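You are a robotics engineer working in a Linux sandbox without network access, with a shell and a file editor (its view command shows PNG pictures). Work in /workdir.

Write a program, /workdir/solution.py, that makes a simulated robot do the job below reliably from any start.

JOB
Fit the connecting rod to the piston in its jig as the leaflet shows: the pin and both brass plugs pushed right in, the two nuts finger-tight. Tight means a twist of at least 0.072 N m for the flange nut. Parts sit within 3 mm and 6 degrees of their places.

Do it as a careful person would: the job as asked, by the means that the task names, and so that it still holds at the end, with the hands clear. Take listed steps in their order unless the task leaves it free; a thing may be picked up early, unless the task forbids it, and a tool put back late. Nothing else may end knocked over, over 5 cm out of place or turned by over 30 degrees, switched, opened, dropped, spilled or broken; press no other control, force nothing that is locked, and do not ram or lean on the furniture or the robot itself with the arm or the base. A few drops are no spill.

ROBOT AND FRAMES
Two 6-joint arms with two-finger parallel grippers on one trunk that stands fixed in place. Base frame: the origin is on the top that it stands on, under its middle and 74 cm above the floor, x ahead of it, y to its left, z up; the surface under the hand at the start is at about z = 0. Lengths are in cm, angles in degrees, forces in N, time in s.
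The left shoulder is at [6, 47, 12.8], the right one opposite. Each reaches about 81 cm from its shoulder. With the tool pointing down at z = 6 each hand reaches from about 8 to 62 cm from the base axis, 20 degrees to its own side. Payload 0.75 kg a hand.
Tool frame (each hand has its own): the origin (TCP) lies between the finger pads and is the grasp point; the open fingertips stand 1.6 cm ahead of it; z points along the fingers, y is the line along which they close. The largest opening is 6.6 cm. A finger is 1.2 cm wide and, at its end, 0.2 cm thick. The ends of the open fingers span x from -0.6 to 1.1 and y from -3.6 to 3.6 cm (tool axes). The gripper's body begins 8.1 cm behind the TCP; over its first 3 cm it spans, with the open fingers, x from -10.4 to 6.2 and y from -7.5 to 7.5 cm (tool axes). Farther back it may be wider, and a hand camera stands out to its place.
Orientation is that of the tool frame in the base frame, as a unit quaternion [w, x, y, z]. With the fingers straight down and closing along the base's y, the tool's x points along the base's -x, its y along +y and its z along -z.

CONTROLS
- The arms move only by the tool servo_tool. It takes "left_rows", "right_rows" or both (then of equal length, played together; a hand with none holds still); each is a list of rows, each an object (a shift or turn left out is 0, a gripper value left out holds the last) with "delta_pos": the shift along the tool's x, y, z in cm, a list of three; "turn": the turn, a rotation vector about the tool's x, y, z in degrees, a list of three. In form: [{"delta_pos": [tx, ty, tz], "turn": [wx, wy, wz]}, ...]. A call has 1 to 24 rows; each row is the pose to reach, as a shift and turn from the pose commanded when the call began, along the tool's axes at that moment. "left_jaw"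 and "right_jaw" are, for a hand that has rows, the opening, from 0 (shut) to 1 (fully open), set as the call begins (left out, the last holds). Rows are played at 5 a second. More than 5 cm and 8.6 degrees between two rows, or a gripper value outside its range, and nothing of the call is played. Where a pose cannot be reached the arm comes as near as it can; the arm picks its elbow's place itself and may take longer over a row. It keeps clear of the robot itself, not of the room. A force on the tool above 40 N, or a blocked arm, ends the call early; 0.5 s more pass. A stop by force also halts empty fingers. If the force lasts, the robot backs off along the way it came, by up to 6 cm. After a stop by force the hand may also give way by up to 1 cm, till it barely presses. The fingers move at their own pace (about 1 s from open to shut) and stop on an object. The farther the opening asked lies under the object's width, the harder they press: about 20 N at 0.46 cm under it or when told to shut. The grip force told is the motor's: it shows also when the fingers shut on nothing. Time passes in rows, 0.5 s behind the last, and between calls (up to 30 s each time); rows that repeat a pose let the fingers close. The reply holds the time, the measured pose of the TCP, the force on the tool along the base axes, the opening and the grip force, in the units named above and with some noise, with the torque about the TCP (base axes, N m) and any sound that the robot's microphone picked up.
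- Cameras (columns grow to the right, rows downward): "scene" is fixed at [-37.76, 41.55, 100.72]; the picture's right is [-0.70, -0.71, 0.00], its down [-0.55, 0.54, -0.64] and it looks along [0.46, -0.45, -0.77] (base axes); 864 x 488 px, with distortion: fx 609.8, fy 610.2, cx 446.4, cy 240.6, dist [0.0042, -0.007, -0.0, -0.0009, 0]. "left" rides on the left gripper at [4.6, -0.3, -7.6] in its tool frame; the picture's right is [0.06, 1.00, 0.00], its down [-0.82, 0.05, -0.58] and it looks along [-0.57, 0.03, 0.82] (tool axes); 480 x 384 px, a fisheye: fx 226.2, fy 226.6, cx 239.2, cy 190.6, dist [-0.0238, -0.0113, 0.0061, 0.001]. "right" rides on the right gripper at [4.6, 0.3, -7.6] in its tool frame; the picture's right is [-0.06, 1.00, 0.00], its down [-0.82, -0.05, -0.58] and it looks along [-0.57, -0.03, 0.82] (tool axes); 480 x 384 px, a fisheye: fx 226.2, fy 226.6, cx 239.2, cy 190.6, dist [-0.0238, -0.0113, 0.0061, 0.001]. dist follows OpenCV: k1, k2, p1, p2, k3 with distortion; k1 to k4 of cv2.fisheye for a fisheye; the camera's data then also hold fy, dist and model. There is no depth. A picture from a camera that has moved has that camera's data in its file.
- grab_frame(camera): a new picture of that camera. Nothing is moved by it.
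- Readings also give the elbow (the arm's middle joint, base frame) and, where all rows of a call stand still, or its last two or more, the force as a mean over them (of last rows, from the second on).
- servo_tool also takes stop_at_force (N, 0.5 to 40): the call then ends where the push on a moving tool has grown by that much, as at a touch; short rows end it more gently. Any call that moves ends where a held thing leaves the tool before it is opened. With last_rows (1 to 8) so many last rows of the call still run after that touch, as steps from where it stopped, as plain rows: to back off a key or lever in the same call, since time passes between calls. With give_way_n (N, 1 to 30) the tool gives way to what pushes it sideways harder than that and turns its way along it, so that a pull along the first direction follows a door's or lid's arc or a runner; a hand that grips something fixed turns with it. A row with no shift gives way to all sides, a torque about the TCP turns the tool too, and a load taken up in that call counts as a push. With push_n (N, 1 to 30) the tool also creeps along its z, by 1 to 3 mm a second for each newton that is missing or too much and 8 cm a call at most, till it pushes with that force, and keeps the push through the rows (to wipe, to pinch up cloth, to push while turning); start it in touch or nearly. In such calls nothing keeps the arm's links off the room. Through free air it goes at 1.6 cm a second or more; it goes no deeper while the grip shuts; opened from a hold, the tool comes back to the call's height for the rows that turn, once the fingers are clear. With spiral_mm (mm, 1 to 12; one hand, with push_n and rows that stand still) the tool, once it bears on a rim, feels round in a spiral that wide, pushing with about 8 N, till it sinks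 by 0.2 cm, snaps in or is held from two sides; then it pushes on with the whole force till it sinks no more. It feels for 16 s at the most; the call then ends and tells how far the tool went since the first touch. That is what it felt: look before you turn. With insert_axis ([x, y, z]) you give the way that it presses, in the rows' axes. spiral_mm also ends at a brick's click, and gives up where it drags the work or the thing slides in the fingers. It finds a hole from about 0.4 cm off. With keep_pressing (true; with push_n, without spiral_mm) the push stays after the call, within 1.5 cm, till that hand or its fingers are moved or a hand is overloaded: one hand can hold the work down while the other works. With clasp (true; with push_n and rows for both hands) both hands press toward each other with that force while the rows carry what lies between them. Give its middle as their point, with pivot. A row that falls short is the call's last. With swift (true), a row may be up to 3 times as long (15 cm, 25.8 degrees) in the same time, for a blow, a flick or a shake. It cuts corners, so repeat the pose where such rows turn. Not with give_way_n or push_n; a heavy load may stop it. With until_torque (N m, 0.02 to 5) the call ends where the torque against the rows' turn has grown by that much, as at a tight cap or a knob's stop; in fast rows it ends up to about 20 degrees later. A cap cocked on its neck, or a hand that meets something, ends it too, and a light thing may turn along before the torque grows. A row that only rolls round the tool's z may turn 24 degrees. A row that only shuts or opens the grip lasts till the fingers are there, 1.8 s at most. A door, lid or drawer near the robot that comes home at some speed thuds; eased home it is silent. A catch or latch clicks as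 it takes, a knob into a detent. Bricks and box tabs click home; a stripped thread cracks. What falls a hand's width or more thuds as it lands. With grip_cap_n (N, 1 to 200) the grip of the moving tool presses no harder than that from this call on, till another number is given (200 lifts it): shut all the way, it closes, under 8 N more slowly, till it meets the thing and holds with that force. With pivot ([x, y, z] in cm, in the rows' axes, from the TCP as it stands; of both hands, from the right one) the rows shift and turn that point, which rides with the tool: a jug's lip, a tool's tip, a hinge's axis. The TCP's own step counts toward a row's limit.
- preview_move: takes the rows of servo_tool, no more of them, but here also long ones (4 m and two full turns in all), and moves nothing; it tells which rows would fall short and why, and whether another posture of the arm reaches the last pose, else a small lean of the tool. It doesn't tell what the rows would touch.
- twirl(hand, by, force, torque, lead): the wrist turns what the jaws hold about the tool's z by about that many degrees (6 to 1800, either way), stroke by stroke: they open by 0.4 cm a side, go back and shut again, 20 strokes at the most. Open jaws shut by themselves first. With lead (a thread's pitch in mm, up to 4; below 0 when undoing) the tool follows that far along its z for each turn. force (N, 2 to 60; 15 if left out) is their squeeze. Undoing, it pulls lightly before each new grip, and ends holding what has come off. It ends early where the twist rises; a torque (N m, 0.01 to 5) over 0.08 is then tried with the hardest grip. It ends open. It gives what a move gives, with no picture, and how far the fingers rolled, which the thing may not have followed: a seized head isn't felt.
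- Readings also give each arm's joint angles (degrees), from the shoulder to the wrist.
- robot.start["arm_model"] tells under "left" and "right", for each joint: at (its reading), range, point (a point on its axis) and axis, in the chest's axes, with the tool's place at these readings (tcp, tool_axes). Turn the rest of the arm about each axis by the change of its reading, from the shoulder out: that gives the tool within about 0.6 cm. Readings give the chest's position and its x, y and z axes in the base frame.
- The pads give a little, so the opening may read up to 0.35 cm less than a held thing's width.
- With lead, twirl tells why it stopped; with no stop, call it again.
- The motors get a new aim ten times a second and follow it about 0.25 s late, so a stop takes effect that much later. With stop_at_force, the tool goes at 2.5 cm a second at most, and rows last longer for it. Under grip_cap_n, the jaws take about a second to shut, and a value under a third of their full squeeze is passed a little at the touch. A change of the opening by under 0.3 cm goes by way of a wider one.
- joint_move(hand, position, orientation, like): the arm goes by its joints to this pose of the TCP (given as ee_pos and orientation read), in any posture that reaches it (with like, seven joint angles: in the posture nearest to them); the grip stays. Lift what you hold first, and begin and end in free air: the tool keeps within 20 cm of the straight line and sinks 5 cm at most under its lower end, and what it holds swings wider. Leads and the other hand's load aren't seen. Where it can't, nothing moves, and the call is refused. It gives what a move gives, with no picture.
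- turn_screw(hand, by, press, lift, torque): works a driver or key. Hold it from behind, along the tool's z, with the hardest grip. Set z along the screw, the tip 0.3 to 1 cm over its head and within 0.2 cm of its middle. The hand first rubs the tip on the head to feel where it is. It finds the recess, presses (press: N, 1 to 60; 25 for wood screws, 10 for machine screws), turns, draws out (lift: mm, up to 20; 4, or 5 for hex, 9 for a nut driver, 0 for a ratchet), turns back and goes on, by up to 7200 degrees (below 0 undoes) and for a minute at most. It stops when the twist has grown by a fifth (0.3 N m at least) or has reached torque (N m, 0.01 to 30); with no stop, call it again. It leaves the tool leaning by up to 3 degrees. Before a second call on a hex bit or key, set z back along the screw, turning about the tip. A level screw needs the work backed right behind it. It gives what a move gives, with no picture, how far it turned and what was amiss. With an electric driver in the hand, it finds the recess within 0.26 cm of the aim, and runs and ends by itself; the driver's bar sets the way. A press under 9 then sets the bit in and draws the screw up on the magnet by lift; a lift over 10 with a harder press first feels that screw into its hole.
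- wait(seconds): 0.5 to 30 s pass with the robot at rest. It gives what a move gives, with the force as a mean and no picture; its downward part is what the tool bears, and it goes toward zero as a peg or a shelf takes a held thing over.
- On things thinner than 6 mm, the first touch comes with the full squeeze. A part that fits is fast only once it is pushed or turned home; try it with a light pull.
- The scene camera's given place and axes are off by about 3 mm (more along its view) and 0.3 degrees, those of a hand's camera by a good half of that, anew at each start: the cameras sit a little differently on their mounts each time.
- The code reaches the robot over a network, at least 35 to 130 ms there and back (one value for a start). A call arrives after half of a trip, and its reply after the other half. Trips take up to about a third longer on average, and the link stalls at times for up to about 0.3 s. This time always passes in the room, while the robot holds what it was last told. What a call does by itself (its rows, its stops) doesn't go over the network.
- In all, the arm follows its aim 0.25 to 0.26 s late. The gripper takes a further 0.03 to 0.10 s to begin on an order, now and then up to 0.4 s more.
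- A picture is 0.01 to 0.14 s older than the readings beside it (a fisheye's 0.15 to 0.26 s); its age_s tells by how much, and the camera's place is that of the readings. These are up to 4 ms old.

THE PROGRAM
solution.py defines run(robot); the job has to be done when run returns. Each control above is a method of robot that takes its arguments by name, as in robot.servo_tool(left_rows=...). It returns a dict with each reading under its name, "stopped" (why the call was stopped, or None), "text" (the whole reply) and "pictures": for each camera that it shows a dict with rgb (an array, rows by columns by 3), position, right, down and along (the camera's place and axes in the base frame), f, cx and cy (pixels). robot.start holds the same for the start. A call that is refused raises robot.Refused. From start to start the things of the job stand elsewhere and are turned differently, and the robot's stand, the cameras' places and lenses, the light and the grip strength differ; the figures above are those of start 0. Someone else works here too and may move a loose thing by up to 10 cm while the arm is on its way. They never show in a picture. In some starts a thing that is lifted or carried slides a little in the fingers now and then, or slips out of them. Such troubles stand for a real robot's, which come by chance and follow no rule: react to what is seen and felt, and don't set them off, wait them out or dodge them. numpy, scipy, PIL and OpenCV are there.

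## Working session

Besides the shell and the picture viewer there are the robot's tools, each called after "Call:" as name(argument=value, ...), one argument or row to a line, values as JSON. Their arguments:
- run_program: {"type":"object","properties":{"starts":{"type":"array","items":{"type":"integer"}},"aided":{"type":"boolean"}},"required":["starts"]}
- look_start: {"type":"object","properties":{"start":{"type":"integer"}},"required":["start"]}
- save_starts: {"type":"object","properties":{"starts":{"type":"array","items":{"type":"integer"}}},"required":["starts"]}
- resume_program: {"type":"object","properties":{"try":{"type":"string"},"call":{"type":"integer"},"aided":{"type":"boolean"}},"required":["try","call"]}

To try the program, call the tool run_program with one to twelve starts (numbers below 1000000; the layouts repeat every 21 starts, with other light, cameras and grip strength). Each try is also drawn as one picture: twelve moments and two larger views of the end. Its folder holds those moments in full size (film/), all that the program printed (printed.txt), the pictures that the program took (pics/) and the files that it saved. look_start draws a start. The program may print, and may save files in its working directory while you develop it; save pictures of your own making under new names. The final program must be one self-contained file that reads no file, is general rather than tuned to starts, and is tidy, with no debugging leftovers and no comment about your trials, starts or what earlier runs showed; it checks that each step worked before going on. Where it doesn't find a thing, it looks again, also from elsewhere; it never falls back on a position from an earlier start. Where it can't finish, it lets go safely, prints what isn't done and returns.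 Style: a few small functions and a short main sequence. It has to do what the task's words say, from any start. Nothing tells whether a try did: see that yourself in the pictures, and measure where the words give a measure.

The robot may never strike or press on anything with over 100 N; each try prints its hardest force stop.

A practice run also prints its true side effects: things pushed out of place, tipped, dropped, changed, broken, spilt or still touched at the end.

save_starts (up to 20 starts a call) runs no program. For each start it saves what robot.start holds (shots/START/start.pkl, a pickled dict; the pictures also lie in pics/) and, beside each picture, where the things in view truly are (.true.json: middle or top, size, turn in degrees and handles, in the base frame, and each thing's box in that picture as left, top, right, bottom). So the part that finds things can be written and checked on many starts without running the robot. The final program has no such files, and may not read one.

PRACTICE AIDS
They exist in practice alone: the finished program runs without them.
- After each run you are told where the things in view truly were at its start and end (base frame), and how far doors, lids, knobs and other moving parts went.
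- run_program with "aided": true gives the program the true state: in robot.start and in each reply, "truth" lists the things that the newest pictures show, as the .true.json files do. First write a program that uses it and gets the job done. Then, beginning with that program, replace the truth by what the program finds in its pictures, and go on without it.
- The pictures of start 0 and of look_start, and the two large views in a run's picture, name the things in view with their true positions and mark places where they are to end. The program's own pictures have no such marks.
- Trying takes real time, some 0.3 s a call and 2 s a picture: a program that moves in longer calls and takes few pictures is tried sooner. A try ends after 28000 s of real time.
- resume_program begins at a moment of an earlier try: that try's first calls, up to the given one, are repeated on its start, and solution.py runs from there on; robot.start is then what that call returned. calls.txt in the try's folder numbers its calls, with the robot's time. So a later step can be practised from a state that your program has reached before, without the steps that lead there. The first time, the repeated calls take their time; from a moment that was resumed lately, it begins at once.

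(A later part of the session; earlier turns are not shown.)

```bash
cd /workdir; for s in 10 11 12 14 15 16 17 18; do echo "== $s"; grep -E "pushed|TROUBLE|inserted p|STEP (plug|rod shell)" runs/034_start$s/log.txt | sed -E 's/ +/ /g' | cut -c1-250; done
```

```text
== 10
[117 228s] TROUBLE pin the pin was not gripped well
[150 301s] inserted pin 1.52 (0, 0) [-4.37 -0.07 -0.22] [-3.86 -0.06 -0.21] TRUE [([16.3, 9.0, 7.1], -96.0, 4)]
[158 313s] inserted pin 2.2 (0, 0) [-5.03 0.16 -0.23] [-4.55 0.17 -0.15] TRUE [([16.3, 9.7, 7.1], -92.0, 2)]
[167 326s] inserted pin 1.5 (0.13, 0) [-4.3 0.05 -0.29] [-3.85 0.06 -0.16] TRUE [([16.1, 9.0, 7.1], -91.0, 5)]
[180 344s] inserted pin 0.01 (-0.13, 0) [-2.81 0.01 -0.34] [-2.36 0.02 -0.1 ] TRUE [([15.9, 7.5, 7.2], -88.0, 0)]
[184 348s] pushed pin 0 0.18 4.52 TRUE [([15.9, 7.5, 7.2], -87.0, 0)] [([15.9, 7.5, 7.2], -87.0, 0)] [([16.0, 5.0, 7.1], -87.0, 0)]
[201 373s] pushed pin 1 0.23 2.59 TRUE [([15.9, 5.7, 7.2], -87.0, 3)] [([15.9, 5.7, 7.2], -87.0, 3)] [([16.0, 5.0, 7.1], -87.0, 0)]
[201 373s] === STEP plug
[240 466s] inserted plug 0.45 (0, 0) [-1.43 -0.02 -0.31] [-0.65 -0.03 -0.02] TRUE [([15.9, 7.5, 7.1], 91.0, 11), ([3.1, 35.1, 0.7], -54.0, 20)]
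[255 490s] inserted plug 0.04 (0, 0) [-1.02 -0.03 -0.28] [-0.24 -0.03 0.01] TRUE [([15.9, 7.1, 7.2], 92.0, 11), ([3.1, 35.1, 0.7], -54.0, 20)]
[259 494s] pushed plug 0 0.29 3.13 TRUE [([15.9, 7.1, 7.2], 93.0, 11), ([3.1, 35.1, 0.7], -54.0, 20)] [([16.0, 5.3, 7.2], -87.0, 4)] [([16.0, 5.0, 7.1], -87.0, 0)]
[270 509s] pushed plug 1 0.28 2.97 TRUE [([15.9, 6.7, 7.2], 93.0, 11), ([3.1, 35.1, 0.7], -54.0, 20)] [([16.0, 4.9, 7.2], -88.0, 4)] [([16.0, 5.0, 7.1], -87.0, 0)]
[270 509s] === STEP plug
[299 573s] inserted plug 0.03 (0, 0) [-0.94 -0.09 -0.23] [-0.11 -0.09 0.1 ] TRUE [([15.9, 6.7, 7.2], 93.0, 11), ([25.1, -4.3, 0.8], 30.0, 37)]
[324 633s] TROUBLE plug the plug was not gripped well
[355 694s] inserted plug -0.01 (0, 0) [-0.97 -0.04 -0.33] [ 0. -0.05 -0.09] TRUE [([15.9, 6.7, 7.2], 93.0, 11), ([14.9, -7.9, 1.1], -179.0, 108)]
[387 749s] inserted plug 0.5 (0, 0) [-1.39 -0.02 -0.28] [-0.7 -0.03 -0.02] TRUE [([15.9, 7.2, 7.2], 92.0, 9), ([16.2, 2.6, 7.2], -88.0, 78)]
[399 768s] inserted plug 0.46 (0, 0) [-1.35 -0.11 -0.29] [-0.66 -0.12 -0.03] TRUE [([15.9, 7.2, 7.2], 92.0, 9), ([16.2, 2.6, 7.2], -88.0, 78)]
[409 783s] inserted plug 0.43 (0.13, 0) [-1.29 -0.13 -0.16] [-0.63 -0.14 0.11] TRUE [([15.9, 7.3, 7.2], 92.0, 8), ([16.2, 2.6, 7.1], -90.0, 79)]
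[413 788s] pushed plug 0 0.34 3.37 TRUE [([15.9, 7.3, 7.2], 92.0, 8), ([16.2, 2.6, 7.1], -90.0, 79)] [([16.0, 5.5, 7.2], -88.0, 3)] [([16.0, 5.0, 7.1], -87.0, 0)]
[425 806s] pushed plug 1 0.3 2.75 TRUE [([15.9, 7.3, 7.2], 92.0, 8), ([16.1, 3.3, 7.2], -86.0, 83)] [([16.0, 5.5, 7.2], -88.0, 3)] [([16.0, 5.0, 7.1], -87.0, 0)]
[428 817s] pushed plug 0 0.33 3.34 TRUE [([15.9, 7.3, 7.2], 92.0, 8), ([16.1, 3.3, 7.2], -86.0, 83)] [([16.0, 5.5, 7.2], -88.0, 3)] [([16.0, 5.0, 7.1], -87.0, 0)]
[440 836s] pushed plug 1 0.22 2.98 TRUE [([15.9, 6.6, 7.2], 92.0, 7), ([16.1, 3.0, 7.2], -88.0, 82)] [([16.0, 4.8, 7.2], -88.0, 4)] [([16.0, 5.0, 7.1], -87.0, 0)]
[445 850s] === STEP rod shell
== 11
[126 238s] inserted pin -0.01 (0, 0) [-3. 0.06 -0.02] [-2.34 0.06 0.02] TRUE [([19.0, -7.3, 7.2], -90.0, 1)]
[130 243s] pushed pin 0 0.18 4.24 TRUE [([19.0, -7.3, 7.2], -90.0, 2)] [([19.0, -7.3, 7.2], -90.0, 2)] [([19.0, -5.0, 7.1], 90.0, 0)]
[145 263s] pushed pin 1 0.2 2.56 TRUE [([19.0, -5.7, 7.2], -90.0, 7)] [([19.0, -5.7, 7.2], -90.0, 7)] [([19.0, -5.0, 7.1], 90.0, 0)]
[145 263s] === STEP plug
[187 353s] inserted plug 0.14 (0, 0) [-1.08 0.02 -0.26] [-0.34 0.02 -0.04] TRUE [([23.0, -24.4, 0.7], -140.0, 20), ([19.0, -7.1, 7.2], -88.0, 10)]
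[191 358s] pushed plug 0 0.28 3.15 TRUE [([23.0, -24.4, 0.7], -140.0, 20), ([19.0, -7.1, 7.2], -88.0, 10)] [([19.0, -5.3, 7.2], -89.0, 7)] [([19.0, -5.0, 7.1], 91.0, 0)]
[202 374s] pushed plug 1 0.26 3.0 TRUE [([23.0, -24.4, 0.7], -140.0, 20), ([19.0, -6.7, 7.2], -89.0, 8)] [([19.0, -4.9, 7.2], -89.0, 9)] [([19.0, -5.0, 7.1], 91.0, 0)]
[202 374s] === STEP plug
[240 457s] inserted plug 0.01 (0, 0) [-0.13 -0. 0.01] [-0.05 0. 0.11] TRUE [([35.5, -5.2, 1.0], 90.0, 23), ([19.0, -6.7, 7.2], -89.0, 8)]
[263 507s] TROUBLE plug the plug was not gripped well
[292 561s] inserted plug 0.05 (0, 0) [-0.14 0.01 0.14] [-0.02 -0.01 0.15] TRUE [([35.5, 1.7, 1.1], 178.0, 124), ([19.0, -6.7, 7.2], -89.0, 8)]
[314 607s] TROUBLE plug the plug was not gripped well
[343 657s] inserted plug 0.51 (0, 0) [-1.28 0.03 -0.24] [-0.71 0.03 0.01] TRUE [([19.0, -2.6, 7.2], 90.0, 145), ([19.0, -6.9, 7.2], -90.0, 7)]
[354 673s] inserted plug 0.37 (0, 0) [-1.12 0.01 -0.26] [-0.57 0.02 -0.01] TRUE [([18.9, -2.7, 7.2], 92.0, 145), ([19.0, -6.8, 7.2], -89.0, 8)]
[358 678s] pushed plug 0 0.31 3.34 TRUE [([18.9, -2.8, 7.2], 93.0, 146), ([19.1, -6.8, 7.2], -87.0, 8)] [([19.0, -4.6, 7.2], -87.0, 4)] [([19.0, -5.0, 7.1], 93.0, 0)]
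[368 692s] pushed plug 1 0.29 2.96 TRUE [([18.9, -3.3, 7.2], 92.0, 143), ([19.1, -6.9, 7.2], -87.0, 8)] [([19.0, -5.1, 7.2], -88.0, 3)] [([19.0, -5.0, 7.1], 93.0, 0)]
[371 701s] pushed plug 0 0.27 3.04 TRUE [([18.9, -3.3, 7.2], 92.0, 143), ([19.1, -6.9, 7.2], -87.0, 8)] [([19.0, -5.1, 7.2], -88.0, 3)] [([19.0, -5.0, 7.1], 93.0, 0)]
[382 716s] pushed plug 1 0.26 3.01 TRUE [([18.9, -3.2, 7.2], 92.0, 143), ([19.1, -6.7, 7.2], -88.0, 7)] [([19.0, -5.0, 7.2], -88.0, 3)] [([19.0, -5.0, 7.1], 93.0, 0)]
[386 724s] === STEP rod shell
== 12
[147 264s] inserted pin 0.02 (0, 0) [ 0.57 -0.05 -0.02] [ 0.02 -0.04 0.12] TRUE [([28.4, -1.0, 0.8], 60.0, 1)]
[187 341s] inserted pin -0.01 (0, 0) [-2.86 0.05 -0.05] [-2.34 0.06 -0.09] TRUE [([16.0, 2.5, 7.2], 89.0, 50)]
[191 345s] pushed pin 0 0.28 4.42 TRUE [([16.0, 2.5, 7.2], 89.0, 49)] [([16.0, 2.5, 7.2], 89.0, 49)] [([16.0, 0.0, 7.1], -91.0, 0)]
[205 364s] pushed pin 1 0.28 2.57 TRUE [([16.0, 0.7, 7.2], 89.0, 44)] [([16.0, 0.7, 7.2], 89.0, 44)] [([16.0, 0.0, 7.1], -91.0, 0)]
[205 364s] === STEP plug
[224 438s] TROUBLE plug the plug has slipped out
[256 506s] inserted plug 0.03 (0, 0) [-0.27 0.02 -0.22] [-0.16 0.03 0.13] TRUE [([42.4, 9.3, 1.0], -150.0, 143), ([12.8, 32.5, 0.7], 114.0, 20)]
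[277 554s] TROUBLE plug the plug was not gripped well
[308 618s] inserted plug 0.62 (0, 0) [-1.48 0.07 -0.28] [-0.82 0.07 -0.01] TRUE [([16.1, 2.5, 7.2], 90.0, 177), ([12.8, 32.5, 0.7], 114.0, 20)]
[324 643s] inserted plug 0.09 (0, 0) [-1.01 0.02 -0.26] [-0.29 0.01 0.03] TRUE [([16.1, 2.0, 7.1], 94.0, 172), ([12.8, 32.5, 0.7], 114.0, 20)]
[328 648s] pushed plug 0 0.34 2.94 TRUE [([16.1, 2.0, 7.1], 94.0, 172), ([12.8, 32.5, 0.7], 114.0, 20)] [([16.0, -0.9, 7.2], 89.0, 26)] [([16.0, 0.0, 7.1], -91.0, 0)]
[338 664s] pushed plug 1 0.33 3.02 TRUE [([16.1, 1.8, 7.2], 88.0, 172), ([12.8, 32.5, 0.7], 114.0, 20)] [([16.0, -0.9, 7.2], 89.0, 26)] [([16.0, 0.0, 7.1], -91.0, 0)]
[338 664s] === STEP plug
[390 803s] inserted plug -0.01 (0, 0) [-1.32 0.06 -0.17] [-0.27 0.06 -0. ] TRUE [([16.1, 1.8, 7.2], 88.0, 172), ([32.0, -8.1, 0.7], -120.0, 37)]
[413 856s] TROUBLE plug the plug was not gripped well
[450 923s] inserted plug 0.11 (0, 0) [-1.07 0.01 -0.23] [-0.31 0.01 -0.08] TRUE [([16.0, 2.2, 7.2], 90.0, 172), ([16.0, -2.2, 7.2], -89.0, 99)]
[454 930s] pushed plug 0 0.32 3.27 TRUE [([16.0, 2.2, 7.2], 89.0, 172), ([16.0, -2.2, 7.2], -89.0, 98)] [([16.0, 0.4, 7.2], 90.0, 26)] [([16.0, 0.0, 7.1], -90.0, 0)]
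[464 944s] pushed plug 1 0.32 2.98 TRUE [([16.0, 2.2, 7.2], 89.0, 172), ([16.0, -1.8, 7.2], -91.0, 98)] [([16.0, 0.4, 7.2], 90.0, 26)] [([16.0, 0.0, 7.1], -90.0, 0)]
[467 955s] pushed plug 0 0.37 3.24 TRUE [([16.0, 2.2, 7.2], 89.0, 172), ([16.0, -1.8, 7.2], -91.0, 98)] [([16.0, 0.4, 7.2], 90.0, 26)] [([16.0, 0.0, 7.1], -90.0, 0)]
[477 970s] pushed plug 1 0.35 3.01 TRUE [([16.0, 1.8, 7.2], 89.0, 172), ([16.0, -1.8, 7.2], -91.0, 98)] [([16.0, 0.0, 7.2], 90.0, 26)] [([16.0, 0.0, 7.1], -90.0, 0)]
[481 982s] === STEP rod shell
[842 1706s] TROUBLE nut the right arm was stopped: stopped in row 11 (right hand): the held thing left the tool; the commanded pose is now the measured one
[896 1819s] TROUBLE nut the right arm was stopped: stopped in row 11 (right hand): the held thing left the tool; the commanded pose is now the measured one
== 14
[126 236s] TROUBLE pin the pin was not gripped well
[159 319s] inserted pin -0.02 (0, 0) [ 0.4 0.11 -0.26] [-0.01 0.12 0.08] TRUE [([45.4, 5.3, 0.8], -121.0, 45)]
[189 374s] inserted pin 2.14 (0, 0) [-5.19 0.05 -0.1 ] [-4.49 0.05 -0.07] TRUE [([15.9, 4.6, 7.2], -88.0, 44)]
[198 388s] inserted pin 2.23 (0, 0) [-5.27 0.07 -0.28] [-4.58 0.07 -0.25] TRUE [([16.2, 4.7, 7.1], -91.0, 44)]
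[206 400s] inserted pin 2.46 (0.13, 0) [-5.47 -0.1 -0.31] [-4.82 -0.1 -0.24] TRUE [([15.7, 4.9, 6.9], -88.0, 44)]
[219 418s] inserted pin -0.03 (-0.13, 0) [-2.94 -0.02 -0.27] [-2.32 -0.02 -0.16] TRUE [([16.0, 2.3, 7.2], -90.0, 44)]
[223 422s] pushed pin 0 0.23 4.31 TRUE [([16.0, 2.3, 7.2], -90.0, 43)] [([16.0, 2.3, 7.2], -90.0, 43)] [([16.0, 0.0, 7.1], -90.0, 0)]
[239 447s] pushed pin 1 0.26 2.54 TRUE [([16.0, 0.7, 7.2], -91.0, 41)] [([16.0, 0.7, 7.2], -91.0, 41)] [([16.0, 0.0, 7.1], -90.0, 0)]
[239 447s] === STEP plug
[271 515s] inserted plug 0.17 (0, 0) [-1.09 0.05 -0.24] [-0.37 0.04 -0.03] TRUE [([9.8, 11.0, 0.7], 137.0, 20), ([16.1, 2.1, 7.2], 90.0, 40)]
[275 520s] pushed plug 0 0.31 3.13 TRUE [([9.8, 11.0, 0.7], 137.0, 20), ([16.0, 2.1, 7.2], 90.0, 38)] [([16.0, 0.2, 7.2], -90.0, 50)] [([16.0, 0.0, 7.1], -90.0, 0)]
[285 535s] pushed plug 1 0.34 3.02 TRUE [([9.8, 11.0, 0.7], 137.0, 20), ([16.0, 1.8, 7.2], 90.0, 37)] [([16.0, 0.0, 7.2], -90.0, 50)] [([16.0, 0.0, 7.1], -90.0, 0)]
[285 535s] === STEP plug
[312 590s] inserted plug 0.0 (0, 0) [-1.09 0.08 -0.05] [-0.05 0.1 -0.09] TRUE [([3.6, 16.5, 0.9], -61.0, 31), ([16.0, 1.8, 7.2], 90.0, 37)]
[346 665s] inserted plug 0.63 (0, 0) [-1.33 -0.1 -0.14] [-0.83 -0.11 -0.02] TRUE [([16.1, -2.5, 7.1], -89.0, 14), ([16.0, 2.1, 7.2], 91.0, 37)]
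[355 678s] inserted plug 0.71 (0, 0) [-1.41 -0.04 -0.42] [-0.91 -0.04 -0.3 ] TRUE [([16.0, -2.6, 6.8], -89.0, 14), ([16.0, 2.2, 7.2], 90.0, 37)]
[366 696s] inserted plug 0.64 (0.13, 0) [-1.35 -0.1 -0.05] [-0.84 -0.11 0.07] TRUE [([16.1, -2.5, 7.1], -90.0, 13), ([16.0, 2.2, 7.2], 90.0, 37)]
[378 716s] inserted plug 0.4 (-0.13, 0) [-1.1 -0.02 -0.23] [-0.6 -0.02 -0.12] TRUE [([16.0, -2.3, 7.2], -90.0, 14), ([16.0, 2.3, 7.2], 91.0, 37)]
[382 720s] pushed plug 0 0.33 3.32 TRUE [([15.9, -2.3, 7.2], -91.0, 12), ([16.0, 2.2, 7.2], 89.0, 37)] [([16.0, 0.5, 7.2], -91.0, 56)] [([16.0, 0.0, 7.1], -91.0, 0)]
[393 736s] pushed plug 1 0.31 2.98 TRUE [([16.0, -1.7, 7.2], -92.0, 12), ([16.0, 2.2, 7.2], 89.0, 37)] [([16.0, 0.5, 7.2], -91.0, 57)] [([16.0, 0.0, 7.1], -91.0, 0)]
[396 748s] pushed plug 0 0.33 3.29 TRUE [([16.0, -1.7, 7.2], -92.0, 12), ([16.0, 2.2, 7.2], 89.0, 37)] [([16.0, 0.5, 7.2], -91.0, 57)] [([16.0, 0.0, 7.1], -91.0, 0)]
[406 763s] pushed plug 1 0.37 3.0 TRUE [([16.0, -1.8, 7.2], -91.0, 11), ([16.0, 1.8, 7.2], 89.0, 37)] [([16.0, 0.0, 7.2], -91.0, 58)] [([16.0, 0.0, 7.1], -91.0, 0)]
[410 775s] === STEP rod shell
== 15
[107 199s] inserted pin 2.16 (0, 0) [-5.11 -0.05 -0.06] [-4.51 -0.05 -0.06] TRUE [([14.1, -4.6, 7.2], -90.0, 19)]
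[117 215s] inserted pin 2.26 (0, 0) [-5.17 -0.03 -0.07] [-4.61 -0.03 -0.04] TRUE [([14.1, -4.7, 7.2], -88.0, 19)]
[126 229s] inserted pin 2.36 (0.13, 0) [-5.26 -0.02 -0.08] [-4.71 -0.02 -0.04] TRUE [([14.0, -4.8, 7.1], -88.0, 19)]
[139 247s] inserted pin 0.02 (-0.13, 0) [-2.91 -0.04 -0.16] [-2.37 -0.05 -0.12] TRUE [([14.1, -2.4, 7.2], -89.0, 19)]
[143 251s] pushed pin 0 0.12 4.3 TRUE [([14.1, -2.4, 7.2], -89.0, 19)] [([14.1, -2.4, 7.2], -89.0, 19)] [([14.0, 0.0, 7.1], 91.0, 0)]
[157 271s] pushed pin 1 0.14 2.48 TRUE [([14.0, -0.6, 7.2], -89.0, 11)] [([14.0, -0.6, 7.2], -89.0, 11)] [([14.0, 0.0, 7.1], 91.0, 0)]
[157 271s] === STEP plug
[190 337s] inserted plug 0.09 (0, 0) [-1.06 -0.03 -0.23] [-0.29 -0.03 -0. ] TRUE [([14.1, -2.0, 7.2], -90.0, 9), ([17.0, -33.0, 0.7], -176.0, 20)]
[194 342s] pushed plug 0 0.24 3.03 TRUE [([14.1, -1.9, 7.2], -89.0, 8), ([17.0, -33.0, 0.7], -176.0, 20)] [([14.0, -0.1, 7.2], -89.0, 13)] [([14.0, 0.0, 7.1], 92.0, 0)]
[204 357s] pushed plug 1 0.22 3.03 TRUE [([14.1, -1.8, 7.2], -88.0, 8), ([17.0, -33.0, 0.7], -176.0, 20)] [([14.0, 0.0, 7.2], -88.0, 12)] [([14.0, 0.0, 7.1], 92.0, 0)]
[204 357s] === STEP plug
[234 418s] inserted plug 0.06 (0, 0) [-1.14 0.13 0.25] [-0.02 0.13 -0.16] TRUE [([14.1, -1.8, 7.2], -88.0, 8), ([28.4, -0.9, 1.0], 0.0, 24)]
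[273 500s] inserted plug 0.04 (0, 0) [-1.12 0.01 -0.25] [-0.24 0.01 -0.04] TRUE [([14.1, -2.1, 7.2], -89.0, 8), ([14.0, 2.0, 7.2], 92.0, 31)]
[277 504s] pushed plug 0 0.32 3.07 TRUE [([14.0, -2.1, 7.2], -89.0, 8), ([14.0, 2.0, 7.2], 92.0, 30)] [([14.0, -0.3, 7.2], -89.0, 14)] [([14.0, 0.0, 7.1], 91.0, 0)]
[288 520s] pushed plug 1 0.3 2.94 TRUE [([14.0, -2.1, 7.2], -89.0, 8), ([14.0, 1.7, 7.2], 91.0, 30)] [([14.0, -0.3, 7.2], -89.0, 14)] [([14.0, 0.0, 7.1], 91.0, 0)]
[291 530s] pushed plug 0 0.24 3.12 TRUE [([14.0, -2.1, 7.2], -89.0, 8), ([14.0, 1.7, 7.2], 91.0, 30)] [([14.0, -0.3, 7.2], -89.0, 14)] [([14.0, 0.0, 7.1], 91.0, 0)]
[302 546s] pushed plug 1 0.19 3.01 TRUE [([14.0, -1.7, 7.2], -89.0, 8), ([14.0, 1.9, 7.2], 91.0, 30)] [([14.0, 0.1, 7.2], -89.0, 13)] [([14.0, 0.0, 7.1], 91.0, 0)]
[306 554s] === STEP rod shell
== 16
[110 194s] inserted pin -0.02 (0, 0) [-3.03 0.01 0.23] [-2.33 0.01 -0.06] TRUE [([14.0, -12.4, 7.2], 90.0, 38)]
[114 198s] pushed pin 0 0.21 4.34 TRUE [([14.0, -12.4, 7.2], 90.0, 39)] [([14.0, -12.4, 7.2], 90.0, 39)] [([14.0, -10.0, 7.1], 91.0, 0)]
[129 218s] pushed pin 1 0.19 2.58 TRUE [([14.0, -10.7, 7.2], 90.0, 40)] [([14.0, -10.7, 7.2], 90.0, 40)] [([14.0, -10.0, 7.1], 90.0, 0)]
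[129 218s] === STEP plug
[168 308s] inserted plug 0.37 (0, 0) [-1.24 -0.04 -0.18] [-0.57 -0.04 0.07] TRUE [([14.1, -12.4, 7.1], -91.0, 32), ([26.9, -52.7, 0.7], 99.0, 20)]
[172 312s] pushed plug 0 0.27 3.25 TRUE [([14.1, -12.4, 7.1], -91.0, 31), ([26.9, -52.7, 0.7], 99.0, 20)] [([14.0, -9.5, 7.2], 90.0, 24)] [([14.0, -10.0, 7.1], 90.0, 0)]
[183 327s] pushed plug 1 0.24 2.76 TRUE [([14.0, -11.6, 7.2], -90.0, 30), ([26.9, -52.7, 0.7], 99.0, 20)] [([14.0, -9.5, 7.2], 90.0, 24)] [([14.0, -10.0, 7.1], 90.0, 0)]
[183 327s] === STEP plug
[217 383s] inserted plug 0.22 (0, 0) [-1.06 -0.05 -0.12] [-0.42 -0.05 0.09] TRUE [([14.0, -12.3, 7.2], -89.0, 30), ([14.0, -7.7, 7.3], 90.0, 31)]
[223 399s] pushed plug 0 0.31 3.28 TRUE [([14.0, -12.3, 7.2], -90.0, 30), ([14.0, -7.7, 7.2], 89.0, 32)] [([14.0, -10.5, 7.2], 90.0, 27)] [([14.0, -10.0, 7.1], 90.0, 0)]
[235 416s] pushed plug 1 0.26 2.97 TRUE [([14.0, -12.3, 7.2], -90.0, 30), ([14.0, -8.5, 7.2], 90.0, 30)] [([14.0, -10.5, 7.2], 90.0, 27)] [([14.0, -10.0, 7.1], 90.0, 0)]
[238 425s] pushed plug 0 0.3 3.32 TRUE [([14.0, -12.3, 7.2], -90.0, 30), ([14.0, -8.5, 7.2], 90.0, 30)] [([14.0, -10.5, 7.2], 90.0, 27)] [([14.0, -10.0, 7.1], 90.0, 0)]
[248 439s] pushed plug 1 0.29 2.83 TRUE [([14.0, -11.8, 7.2], -90.0, 30), ([14.0, -8.2, 7.2], 90.0, 30)] [([14.0, -10.0, 7.2], 90.0, 26)] [([14.0, -10.0, 7.1], 90.0, 0)]
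[252 446s] === STEP rod shell
[350 652s] TROUBLE mandrel the mandrel was not gripped well
[396 748s] TROUBLE mandrel the mandrel was not gripped well
== 17
[115 217s] inserted pin -0.02 (0, 0) [ 0.35 -0.02 -0.32] [ 0.01 -0.01 0.08] TRUE [([32.5, -4.5, 0.9], -90.0, 1)]
[150 288s] inserted pin 2.22 (0, 0) [-5.06 -0.05 -0.08] [-4.57 -0.06 -0.09] TRUE [([16.1, -4.6, 7.1], -90.0, 2)]
[157 299s] inserted pin 2.31 (0, 0) [-5.1 -0.08 -0.02] [-4.65 -0.09 0.02] TRUE [([16.0, -4.6, 7.2], -91.0, 2)]
[165 311s] inserted pin 2.39 (0.13, 0) [-5.16 -0.02 0.01] [-4.74 -0.03 0.06] TRUE [([15.9, -4.7, 7.1], -91.0, 2)]
[181 334s] inserted pin 0.18 (-0.13, 0) [-2.93 -0.05 -0.14] [-2.52 -0.06 -0.09] TRUE [([15.9, -2.5, 7.2], -92.0, 2)]
[185 339s] pushed pin 0 0.16 4.37 TRUE [([15.9, -2.5, 7.2], -93.0, 3)] [([15.9, -2.5, 7.2], -93.0, 3)] [([16.0, 0.0, 7.1], -92.0, 0)]
[200 359s] pushed pin 1 0.26 2.57 TRUE [([16.0, -0.7, 7.2], -92.0, 4)] [([16.0, -0.7, 7.2], -92.0, 4)] [([16.0, 0.0, 7.1], -92.0, 0)]
[200 359s] === STEP plug
[236 449s] inserted plug -0.02 (0, 0) [-0.26 -0.16 -0.12] [-0.17 -0.14 0.03] TRUE [([29.2, 2.6, 0.8], -30.0, 23), ([-2.8, 33.4, 0.7], -11.0, 20)]
[270 520s] inserted plug 0.72 (0, 0) [-1.48 -0.06 -0.48] [-0.92 -0.06 -0.03] TRUE [([15.9, -2.5, 7.1], -90.0, 10), ([-2.8, 33.4, 0.7], -11.0, 20)]
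[281 536s] inserted plug 0.37 (0, 0) [-1.13 -0.1 -0.46] [-0.57 -0.11 0. ] TRUE [([15.9, -2.2, 7.2], -92.0, 10), ([-2.8, 33.4, 0.7], -11.0, 20)]
[285 541s] pushed plug 0 0.29 3.31 TRUE [([15.9, -2.2, 7.2], -94.0, 9), ([-2.8, 33.4, 0.7], -11.0, 20)] [([16.0, -0.3, 7.2], -92.0, 4)] [([16.0, 0.0, 7.1], -93.0, 0)]
[296 558s] pushed plug 1 0.28 3.02 TRUE [([15.9, -1.7, 7.2], -92.0, 7), ([-2.8, 33.4, 0.7], -11.0, 20)] [([16.0, 0.1, 7.2], -92.0, 4)] [([16.0, 0.0, 7.1], -93.0, 0)]
[296 558s] === STEP plug
[327 620s] inserted plug 0.18 (0, 0) [-1.1 0.06 -0.27] [-0.38 0.06 -0.08] TRUE [([15.9, -1.8, 7.2], -93.0, 8), ([16.1, 2.2, 7.2], 87.0, 74)]
[331 625s] pushed plug 0 0.3 3.31 TRUE [([15.9, -1.8, 7.2], -93.0, 8), ([16.1, 2.2, 7.2], 86.0, 77)] [([16.0, 0.1, 7.2], -92.0, 4)] [([16.0, 0.0, 7.1], -93.0, 0)]
[343 642s] pushed plug 1 0.2 2.57 TRUE [([15.9, -2.0, 7.2], -93.0, 8), ([16.1, 1.6, 7.2], 88.0, 75)] [([16.0, -0.2, 7.2], -92.0, 4)] [([16.0, 0.0, 7.1], -93.0, 0)]
[346 652s] pushed plug 0 0.29 3.05 TRUE [([15.9, -2.0, 7.2], -93.0, 8), ([16.1, 1.6, 7.2], 88.0, 75)] [([16.0, -0.2, 7.2], -92.0, 4)] [([16.0, 0.0, 7.1], -93.0, 0)]
[357 668s] pushed plug 1 0.26 3.0 TRUE [([15.9, -1.7, 7.2], -92.0, 9), ([16.1, 1.9, 7.2], 88.0, 75)] [([16.0, 0.1, 7.2], -92.0, 4)] [([16.0, 0.0, 7.1], -93.0, 0)]
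[361 676s] === STEP rod shell
== 18
[109 199s] inserted pin -0.01 (0, 0) [-3.08 0.05 0.17] [-2.34 0.05 0.02] TRUE [([13.9, -12.3, 7.2], -90.0, 19)]
[113 204s] pushed pin 0 0.18 4.27 TRUE [([13.9, -12.3, 7.2], -91.0, 19)] [([13.9, -12.3, 7.2], -91.0, 19)] [([14.0, -10.0, 7.1], 89.0, 0)]
[127 223s] pushed pin 1 0.21 2.53 TRUE [([14.0, -10.7, 7.2], -91.0, 19)] [([14.0, -10.7, 7.2], -91.0, 19)] [([14.0, -10.0, 7.1], 89.0, 0)]
[127 223s] === STEP plug
[162 292s] inserted plug 0.06 (0, 0) [-1.07 -0.01 -0.23] [-0.26 -0.03 -0. ] TRUE [([20.2, -20.9, 0.7], -92.0, 20), ([14.0, -12.1, 7.2], -89.0, 8)]
[166 297s] pushed plug 0 0.31 3.09 TRUE [([20.2, -20.9, 0.7], -92.0, 20), ([14.0, -12.1, 7.2], -89.0, 7)] [([14.0, -9.3, 7.2], -90.0, 18)] [([14.0, -10.0, 7.1], 90.0, 0)]
[176 311s] pushed plug 1 0.28 2.98 TRUE [([20.2, -20.9, 0.7], -92.0, 20), ([14.0, -11.8, 7.2], -90.0, 8)] [([14.0, -9.3, 7.2], -90.0, 18)] [([14.0, -10.0, 7.1], 90.0, 0)]
[176 311s] === STEP plug
[216 406s] inserted plug -0.12 (0, 0) [-0.98 0.09 0.18] [-0.13 0.09 0.07] TRUE [([31.5, -8.0, 1.0], 59.0, 25), ([14.0, -11.8, 7.2], -90.0, 8)]
[250 468s] inserted plug 0.2 (0, 0) [-1.08 0. -0.21] [-0.4 0.01 -0. ] TRUE [([14.0, -7.9, 7.2], 90.0, 11), ([14.0, -11.8, 7.2], -90.0, 8)]
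[254 473s] pushed plug 0 0.31 3.1 TRUE [([14.0, -8.0, 7.2], 90.0, 11), ([14.0, -11.8, 7.2], -90.0, 8)] [([14.0, -9.8, 7.2], -90.0, 20)] [([14.0, -10.0, 7.1], 90.0, 0)]
[267 493s] pushed plug 1 0.26 2.98 TRUE [([14.0, -8.4, 7.2], 90.0, 9), ([14.0, -12.0, 7.2], -90.0, 8)] [([14.0, -10.2, 7.2], -90.0, 13)] [([14.0, -10.0, 7.1], 90.0, 0)]
[270 502s] pushed plug 0 0.27 3.01 TRUE [([14.0, -8.4, 7.2], 90.0, 9), ([14.0, -12.0, 7.2], -90.0, 8)] [([14.0, -10.2, 7.2], -90.0, 13)] [([14.0, -10.0, 7.1], 90.0, 0)]
[281 518s] pushed plug 1 0.26 2.94 TRUE [([14.0, -8.1, 7.2], 90.0, 8), ([14.0, -11.7, 7.2], -90.0, 8)] [([14.0, -9.9, 7.2], -90.0, 13)] [([14.0, -10.0, 7.1], 90.0, 0)]
[285 525s] === STEP rod shell
```

```bash
cd /workdir && cat > t_drift.py <<'E'
import pickle,sys,numpy as np
T=pickle.load(open('truth.pkl','rb'))
def kept(run):
    f=open(f'runs/{run}/keep.pkl','rb')
    while True:
        try: yield pickle.load(f)
        except EOFError: return
for run in sys.argv[1:]:
    print('==',run); last=None; c=None; on=False; out=[]
    for n,kind,part,shots,load,fresh in kept(run):
        if 'piston' in fresh: c=np.array(fresh['piston'][0]['centre']); yaw=fresh['piston'][0]['yaw']
        if part=='rod shell': on=True
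        if not on: continue
        r=(tuple(sorted(round(t['centre'][1]-c[1],1) for t in fresh.get('pin plug',[])+fresh.get('gudgeon pin',[]))))
        if r: out.append(f"{n}:{kind[:2]}.{part[-3:]} {' '.join(map(str,r))}")
    print(' | '.join(out))
E
python t_drift.py 034_start10 034_start11 034_start12 034_start14 034_start15 034_start17 034_start18
```

```text
== 034_start10
457:la.ell -2.0 -0.2 1.6 | 469:in.ell -2.0 -0.2 1.6 | 473:in.ell -2.0 -0.2 1.6 | 491:ex.ell -2.0 -0.2 1.6 | 495:ex.rod -2.0 -0.2 1.6 | 504:la.rel -2.0 -0.2 1.6 | 515:in.rel -2.0 -0.2 1.6 | 518:in.rel -2.0 -0.2 1.6 | 537:la.rel -2.0 -0.2 1.6 | 548:in.rel -2.0 -0.2 1.6 | 551:in.rel -2.0 -0.2 1.6 | 571:ex.rel -2.0 -0.2 1.6 | 577:ex.rod -2.0 -0.2 1.6 | 587:la.cap -2.0 -0.2 1.6 | 598:in.cap -2.0 -0.2 1.6 | 601:in.cap -2.0 -0.2 1.6 | 615:in.cap -2.0 -0.2 1.6 | 643:ex.cap -2.1 -0.2 1.6 | 649:ex.rod -2.1 -0.2 1.6 | 661:la.nut -2.1 -0.2 1.6 | 674:in.nut -2.1 -0.2 1.6 | 678:in.nut -2.1 -0.2 1.6 | 697:la.nut -2.1 -0.2 1.6 | 708:in.nut -2.1 -0.2 1.6 | 711:in.nut -2.1 -0.2 1.6 | 783:ex.nut -2.2 -0.4 1.6 | 789:ex.rod -2.2 -0.4 1.6 | 802:la.nut -2.2 -0.4 1.6 | 811:in.nut -2.2 -0.4 1.6 | 814:in.nut -2.2 -0.4 1.6 | 832:la.nut -2.2 -0.4 1.6 | 843:in.nut -2.2 -0.4 1.6 | 847:in.nut -2.2 -0.4 1.6 | 923:ex.nut -2.4 -0.6 1.5
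== 034_start11
396:la.ell -1.7 0.0 1.8 | 406:in.ell -1.7 0.0 1.8 | 409:in.ell -1.7 0.0 1.8 | 423:ex.ell -1.7 0.0 1.8 | 427:ex.rod -1.7 0.0 1.8 | 439:la.rel -1.7 0.0 1.8 | 451:in.rel -1.7 0.0 1.8 | 455:in.rel -1.7 0.0 1.8 | 469:ex.rel -1.7 0.0 1.8 | 473:ex.rod -1.7 0.0 1.8 | 482:la.cap -1.7 0.0 1.8 | 493:in.cap -1.7 0.0 1.8 | 496:in.cap -1.7 0.0 1.8 | 515:la.cap -1.7 0.0 1.8 | 526:in.cap -1.7 0.0 1.8 | 529:in.cap -1.7 0.0 1.8 | 546:ex.cap -1.7 0.1 1.9 | 550:ex.rod -1.7 0.1 1.9 | 559:la.nut -1.7 0.1 1.9 | 571:in.nut -1.7 0.1 1.9 | 575:in.nut -1.7 0.1 1.9 | 654:ex.nut -1.7 0.1 2.0 | 658:ex.rod -1.7 0.1 2.0 | 667:la.nut -1.7 0.1 2.0 | 678:in.nut -1.7 0.1 2.0 | 681:in.nut -1.7 0.1 2.0 | 699:la.nut -1.7 0.1 2.0 | 709:in.nut -1.7 0.1 2.0 | 712:in.nut -1.7 0.1 2.0 | 777:ex.nut -1.7 0.2 2.1
== 034_start12
492:la.ell -1.8 0.0 1.8 | 502:in.ell -1.8 0.0 1.8 | 506:in.ell -1.8 0.0 1.8 | 523:la.ell -1.8 0.0 1.8 | 535:in.ell -1.8 0.0 1.8 | 539:in.ell -1.8 0.0 1.8 | 554:in.ell -1.8 0.0 1.8 | 569:in.ell -1.8 0.0 1.9 | 579:in.ell -1.8 0.0 1.8 | 607:ex.ell -1.8 0.0 1.8 | 611:ex.rod -1.8 0.0 1.8 | 622:la.rel -1.8 0.0 1.8 | 636:in.rel -1.8 0.0 1.8 | 639:in.rel -1.8 0.0 1.8 | 657:ex.rel -1.8 0.0 1.8 | 661:ex.rod -1.8 0.0 1.8 | 671:la.cap -1.8 0.0 1.8 | 684:in.cap -1.8 0.0 1.8 | 687:in.cap -1.8 0.0 1.8 | 721:ex.cap -1.8 0.0 1.8 | 725:ex.rod -1.8 0.0 1.8 | 734:la.nut -1.8 0.0 1.8 | 745:in.nut -1.8 0.0 1.8 | 749:in.nut -1.8 0.0 1.8 | 816:ex.nut -1.8 0.0 1.9 | 820:ex.rod -1.8 0.0 1.9 | 830:la.nut -1.8 0.0 1.9 | 841:in.nut -1.8 0.0 1.9 | 853:la.nut -1.8 0.0 1.9 | 864:in.nut -1.8 0.0 1.9 | 867:in.nut -1.8 0.0 1.9 | 884:la.nut -1.8 0.0 1.9 | 895:in.nut -1.8 0.0 1.9 | 906:la.nut -1.8 0.0 1.9 | 917:in.nut -1.8 0.0 1.9 | 920:in.nut -1.8 0.0 1.9 | 938:la.nut -1.8 0.0 1.9 | 949:in.nut -1.8 0.0 1.9 | 953:in.nut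 -1.8 0.0 1.9 | 969:la.nut -1.8 0.0 1.9 | 983:in.nut -1.8 0.0 1.9 | 987:in.nut -1.8 0.0 1.9 | 1074:ex.nut -2.0 -0.2 1.9
== 034_start14
420:la.ell -1.8 0.0 1.8 | 433:in.ell -1.8 0.0 1.8 | 436:in.ell -1.8 0.0 1.8 | 450:ex.ell -1.8 0.0 1.8 | 454:ex.rod -1.8 0.0 1.8 | 464:la.rel -1.8 0.0 1.8 | 476:in.rel -1.8 0.0 1.8 | 479:in.rel -1.8 0.0 1.8 | 495:ex.rel -1.8 0.0 1.8 | 499:ex.rod -1.8 0.0 1.8 | 509:la.cap -1.8 0.0 1.8 | 522:in.cap -1.8 0.0 1.8 | 525:in.cap -1.8 0.0 1.8 | 557:ex.cap -1.8 0.1 1.9 | 561:ex.rod -1.8 0.1 1.9 | 571:la.nut -1.8 0.1 1.9 | 582:in.nut -1.8 0.1 1.9 | 585:in.nut -1.8 0.1 1.9 | 645:ex.nut -1.6 0.3 2.1 | 690:ex.nut -1.6 0.2 2.2 | 694:ex.rod -1.6 0.2 2.2 | 703:la.nut -1.6 0.2 2.2 | 715:in.nut -1.6 0.2 2.2 | 718:in.nut -1.6 0.2 2.2 | 736:la.nut -1.6 0.2 2.2 | 749:in.nut -1.6 0.2 2.2 | 752:in.nut -1.6 0.2 2.2 | 769:la.nut -1.6 0.2 2.2 | 782:in.nut -1.6 0.2 2.2 | 786:in.nut -1.6 0.2 2.2 | 859:ex.nut -1.7 0.1 2.2
== 034_start15
315:la.ell -1.7 0.1 1.9 | 325:in.ell -1.7 0.1 1.9 | 329:in.ell -1.7 0.1 1.9 | 344:ex.ell -1.7 0.1 1.9 | 348:ex.rod -1.7 0.1 1.9 | 358:la.rel -1.7 0.1 1.9 | 369:in.rel -1.7 0.1 1.9 | 372:in.rel -1.7 0.1 1.9 | 391:ex.rel -1.7 0.1 1.9 | 395:ex.rod -1.7 0.1 1.9 | 404:la.cap -1.7 0.1 1.9 | 416:in.cap -1.7 0.1 1.9 | 419:in.cap -1.7 0.1 1.9 | 438:ex.cap -1.8 0.0 1.9 | 442:ex.rod -1.8 0.0 1.9 | 452:la.nut -1.8 0.0 1.9 | 462:in.nut -1.8 0.0 1.9 | 465:in.nut -1.8 0.0 1.9 | 536:ex.nut -1.8 0.0 1.9 | 540:ex.rod -1.8 0.0 1.9 | 549:la.nut -1.8 0.0 1.9 | 560:in.nut -1.8 0.0 1.9 | 563:in.nut -1.8 0.0 1.9 | 645:ex.nut -2.0 -0.2 1.9
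== 034_start17
370:la.ell -1.7 0.1 1.9 | 380:in.ell -1.7 0.1 1.9 | 384:in.ell -1.7 0.1 1.9 | 394:in.ell -1.7 0.1 1.9 | 410:ex.ell -1.7 0.1 1.9 | 414:ex.rod -1.7 0.1 1.9 | 424:la.rel -1.7 0.1 1.9 | 435:in.rel -1.7 0.1 1.9 | 439:in.rel -1.7 0.1 1.9 | 454:ex.rel -1.7 0.1 1.9 | 458:ex.rod -1.7 0.1 1.9 | 467:la.cap -1.7 0.1 1.9 | 478:in.cap -1.7 0.1 1.9 | 481:in.cap -1.7 0.1 1.9 | 497:ex.cap -1.7 0.1 1.9 | 501:ex.rod -1.7 0.1 1.9 | 512:la.nut -1.7 0.1 1.9 | 522:in.nut -1.7 0.1 1.9 | 525:in.nut -1.7 0.1 1.9 | 541:la.nut -1.7 0.1 1.9 | 551:in.nut -1.7 0.1 1.9 | 555:in.nut -1.7 0.1 1.9 | 618:ex.nut -1.6 0.4 2.2 | 622:ex.rod -1.6 0.4 2.2 | 631:la.nut -1.6 0.4 2.2 | 643:in.nut -1.6 0.4 2.2 | 646:in.nut -1.6 0.4 2.2 | 726:ex.nut -1.5 0.3 2.2
== 034_start18
293:la.ell -1.7 0.1 1.9 | 304:in.ell -1.7 0.1 1.9 | 308:in.ell -1.7 0.1 1.9 | 320:ex.ell -1.7 0.1 1.9 | 324:ex.rod -1.7 0.1 1.9 | 333:la.rel -1.7 0.1 1.9 | 344:in.rel -1.7 0.1 1.9 | 347:in.rel -1.7 0.1 1.9 | 365:la.rel -1.7 0.1 1.9 | 377:in.rel -1.7 0.1 1.9 | 380:in.rel -1.7 0.1 1.9 | 395:ex.rel -1.7 0.1 1.9 | 399:ex.rod -1.7 0.1 1.9 | 409:la.cap -1.7 0.1 1.9 | 420:in.cap -1.7 0.1 1.9 | 423:in.cap -1.7 0.1 1.9 | 442:la.cap -1.7 0.1 1.9 | 453:in.cap -1.7 0.1 1.9 | 456:in.cap -1.7 0.1 1.9 | 499:la.cap -1.7 0.1 1.9 | 509:in.cap -1.7 0.1 1.9 | 513:in.cap -1.7 0.1 1.9 | 537:la.cap -1.7 0.1 1.9 | 547:in.cap -1.7 0.1 1.9 | 550:in.cap -1.7 0.1 1.9 | 568:ex.cap -1.7 0.1 1.9 | 572:ex.rod -1.7 0.1 1.9 | 583:la.nut -1.7 0.1 1.9 | 596:in.nut -1.7 0.1 1.9 | 599:in.nut -1.7 0.1 1.9 | 666:ex.nut -1.7 0.2 2.0 | 670:ex.rod -1.7 0.2 2.0 | 680:la.nut -1.7 0.2 2.0 | 691:in.nut -1.7 0.2 2.0 | 694:in.nut -1.7 0.2 2.0 | 714:la.nut -1.7 0.2 2.0 | 725:in.nut -1.7 0.2 2.0 | 728:in.nut -1.7 0.2 2.0 | 790:ex.nut -1.7 0.3 2.2 | 827:ex.nut -1.7 0.3 2.2
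```

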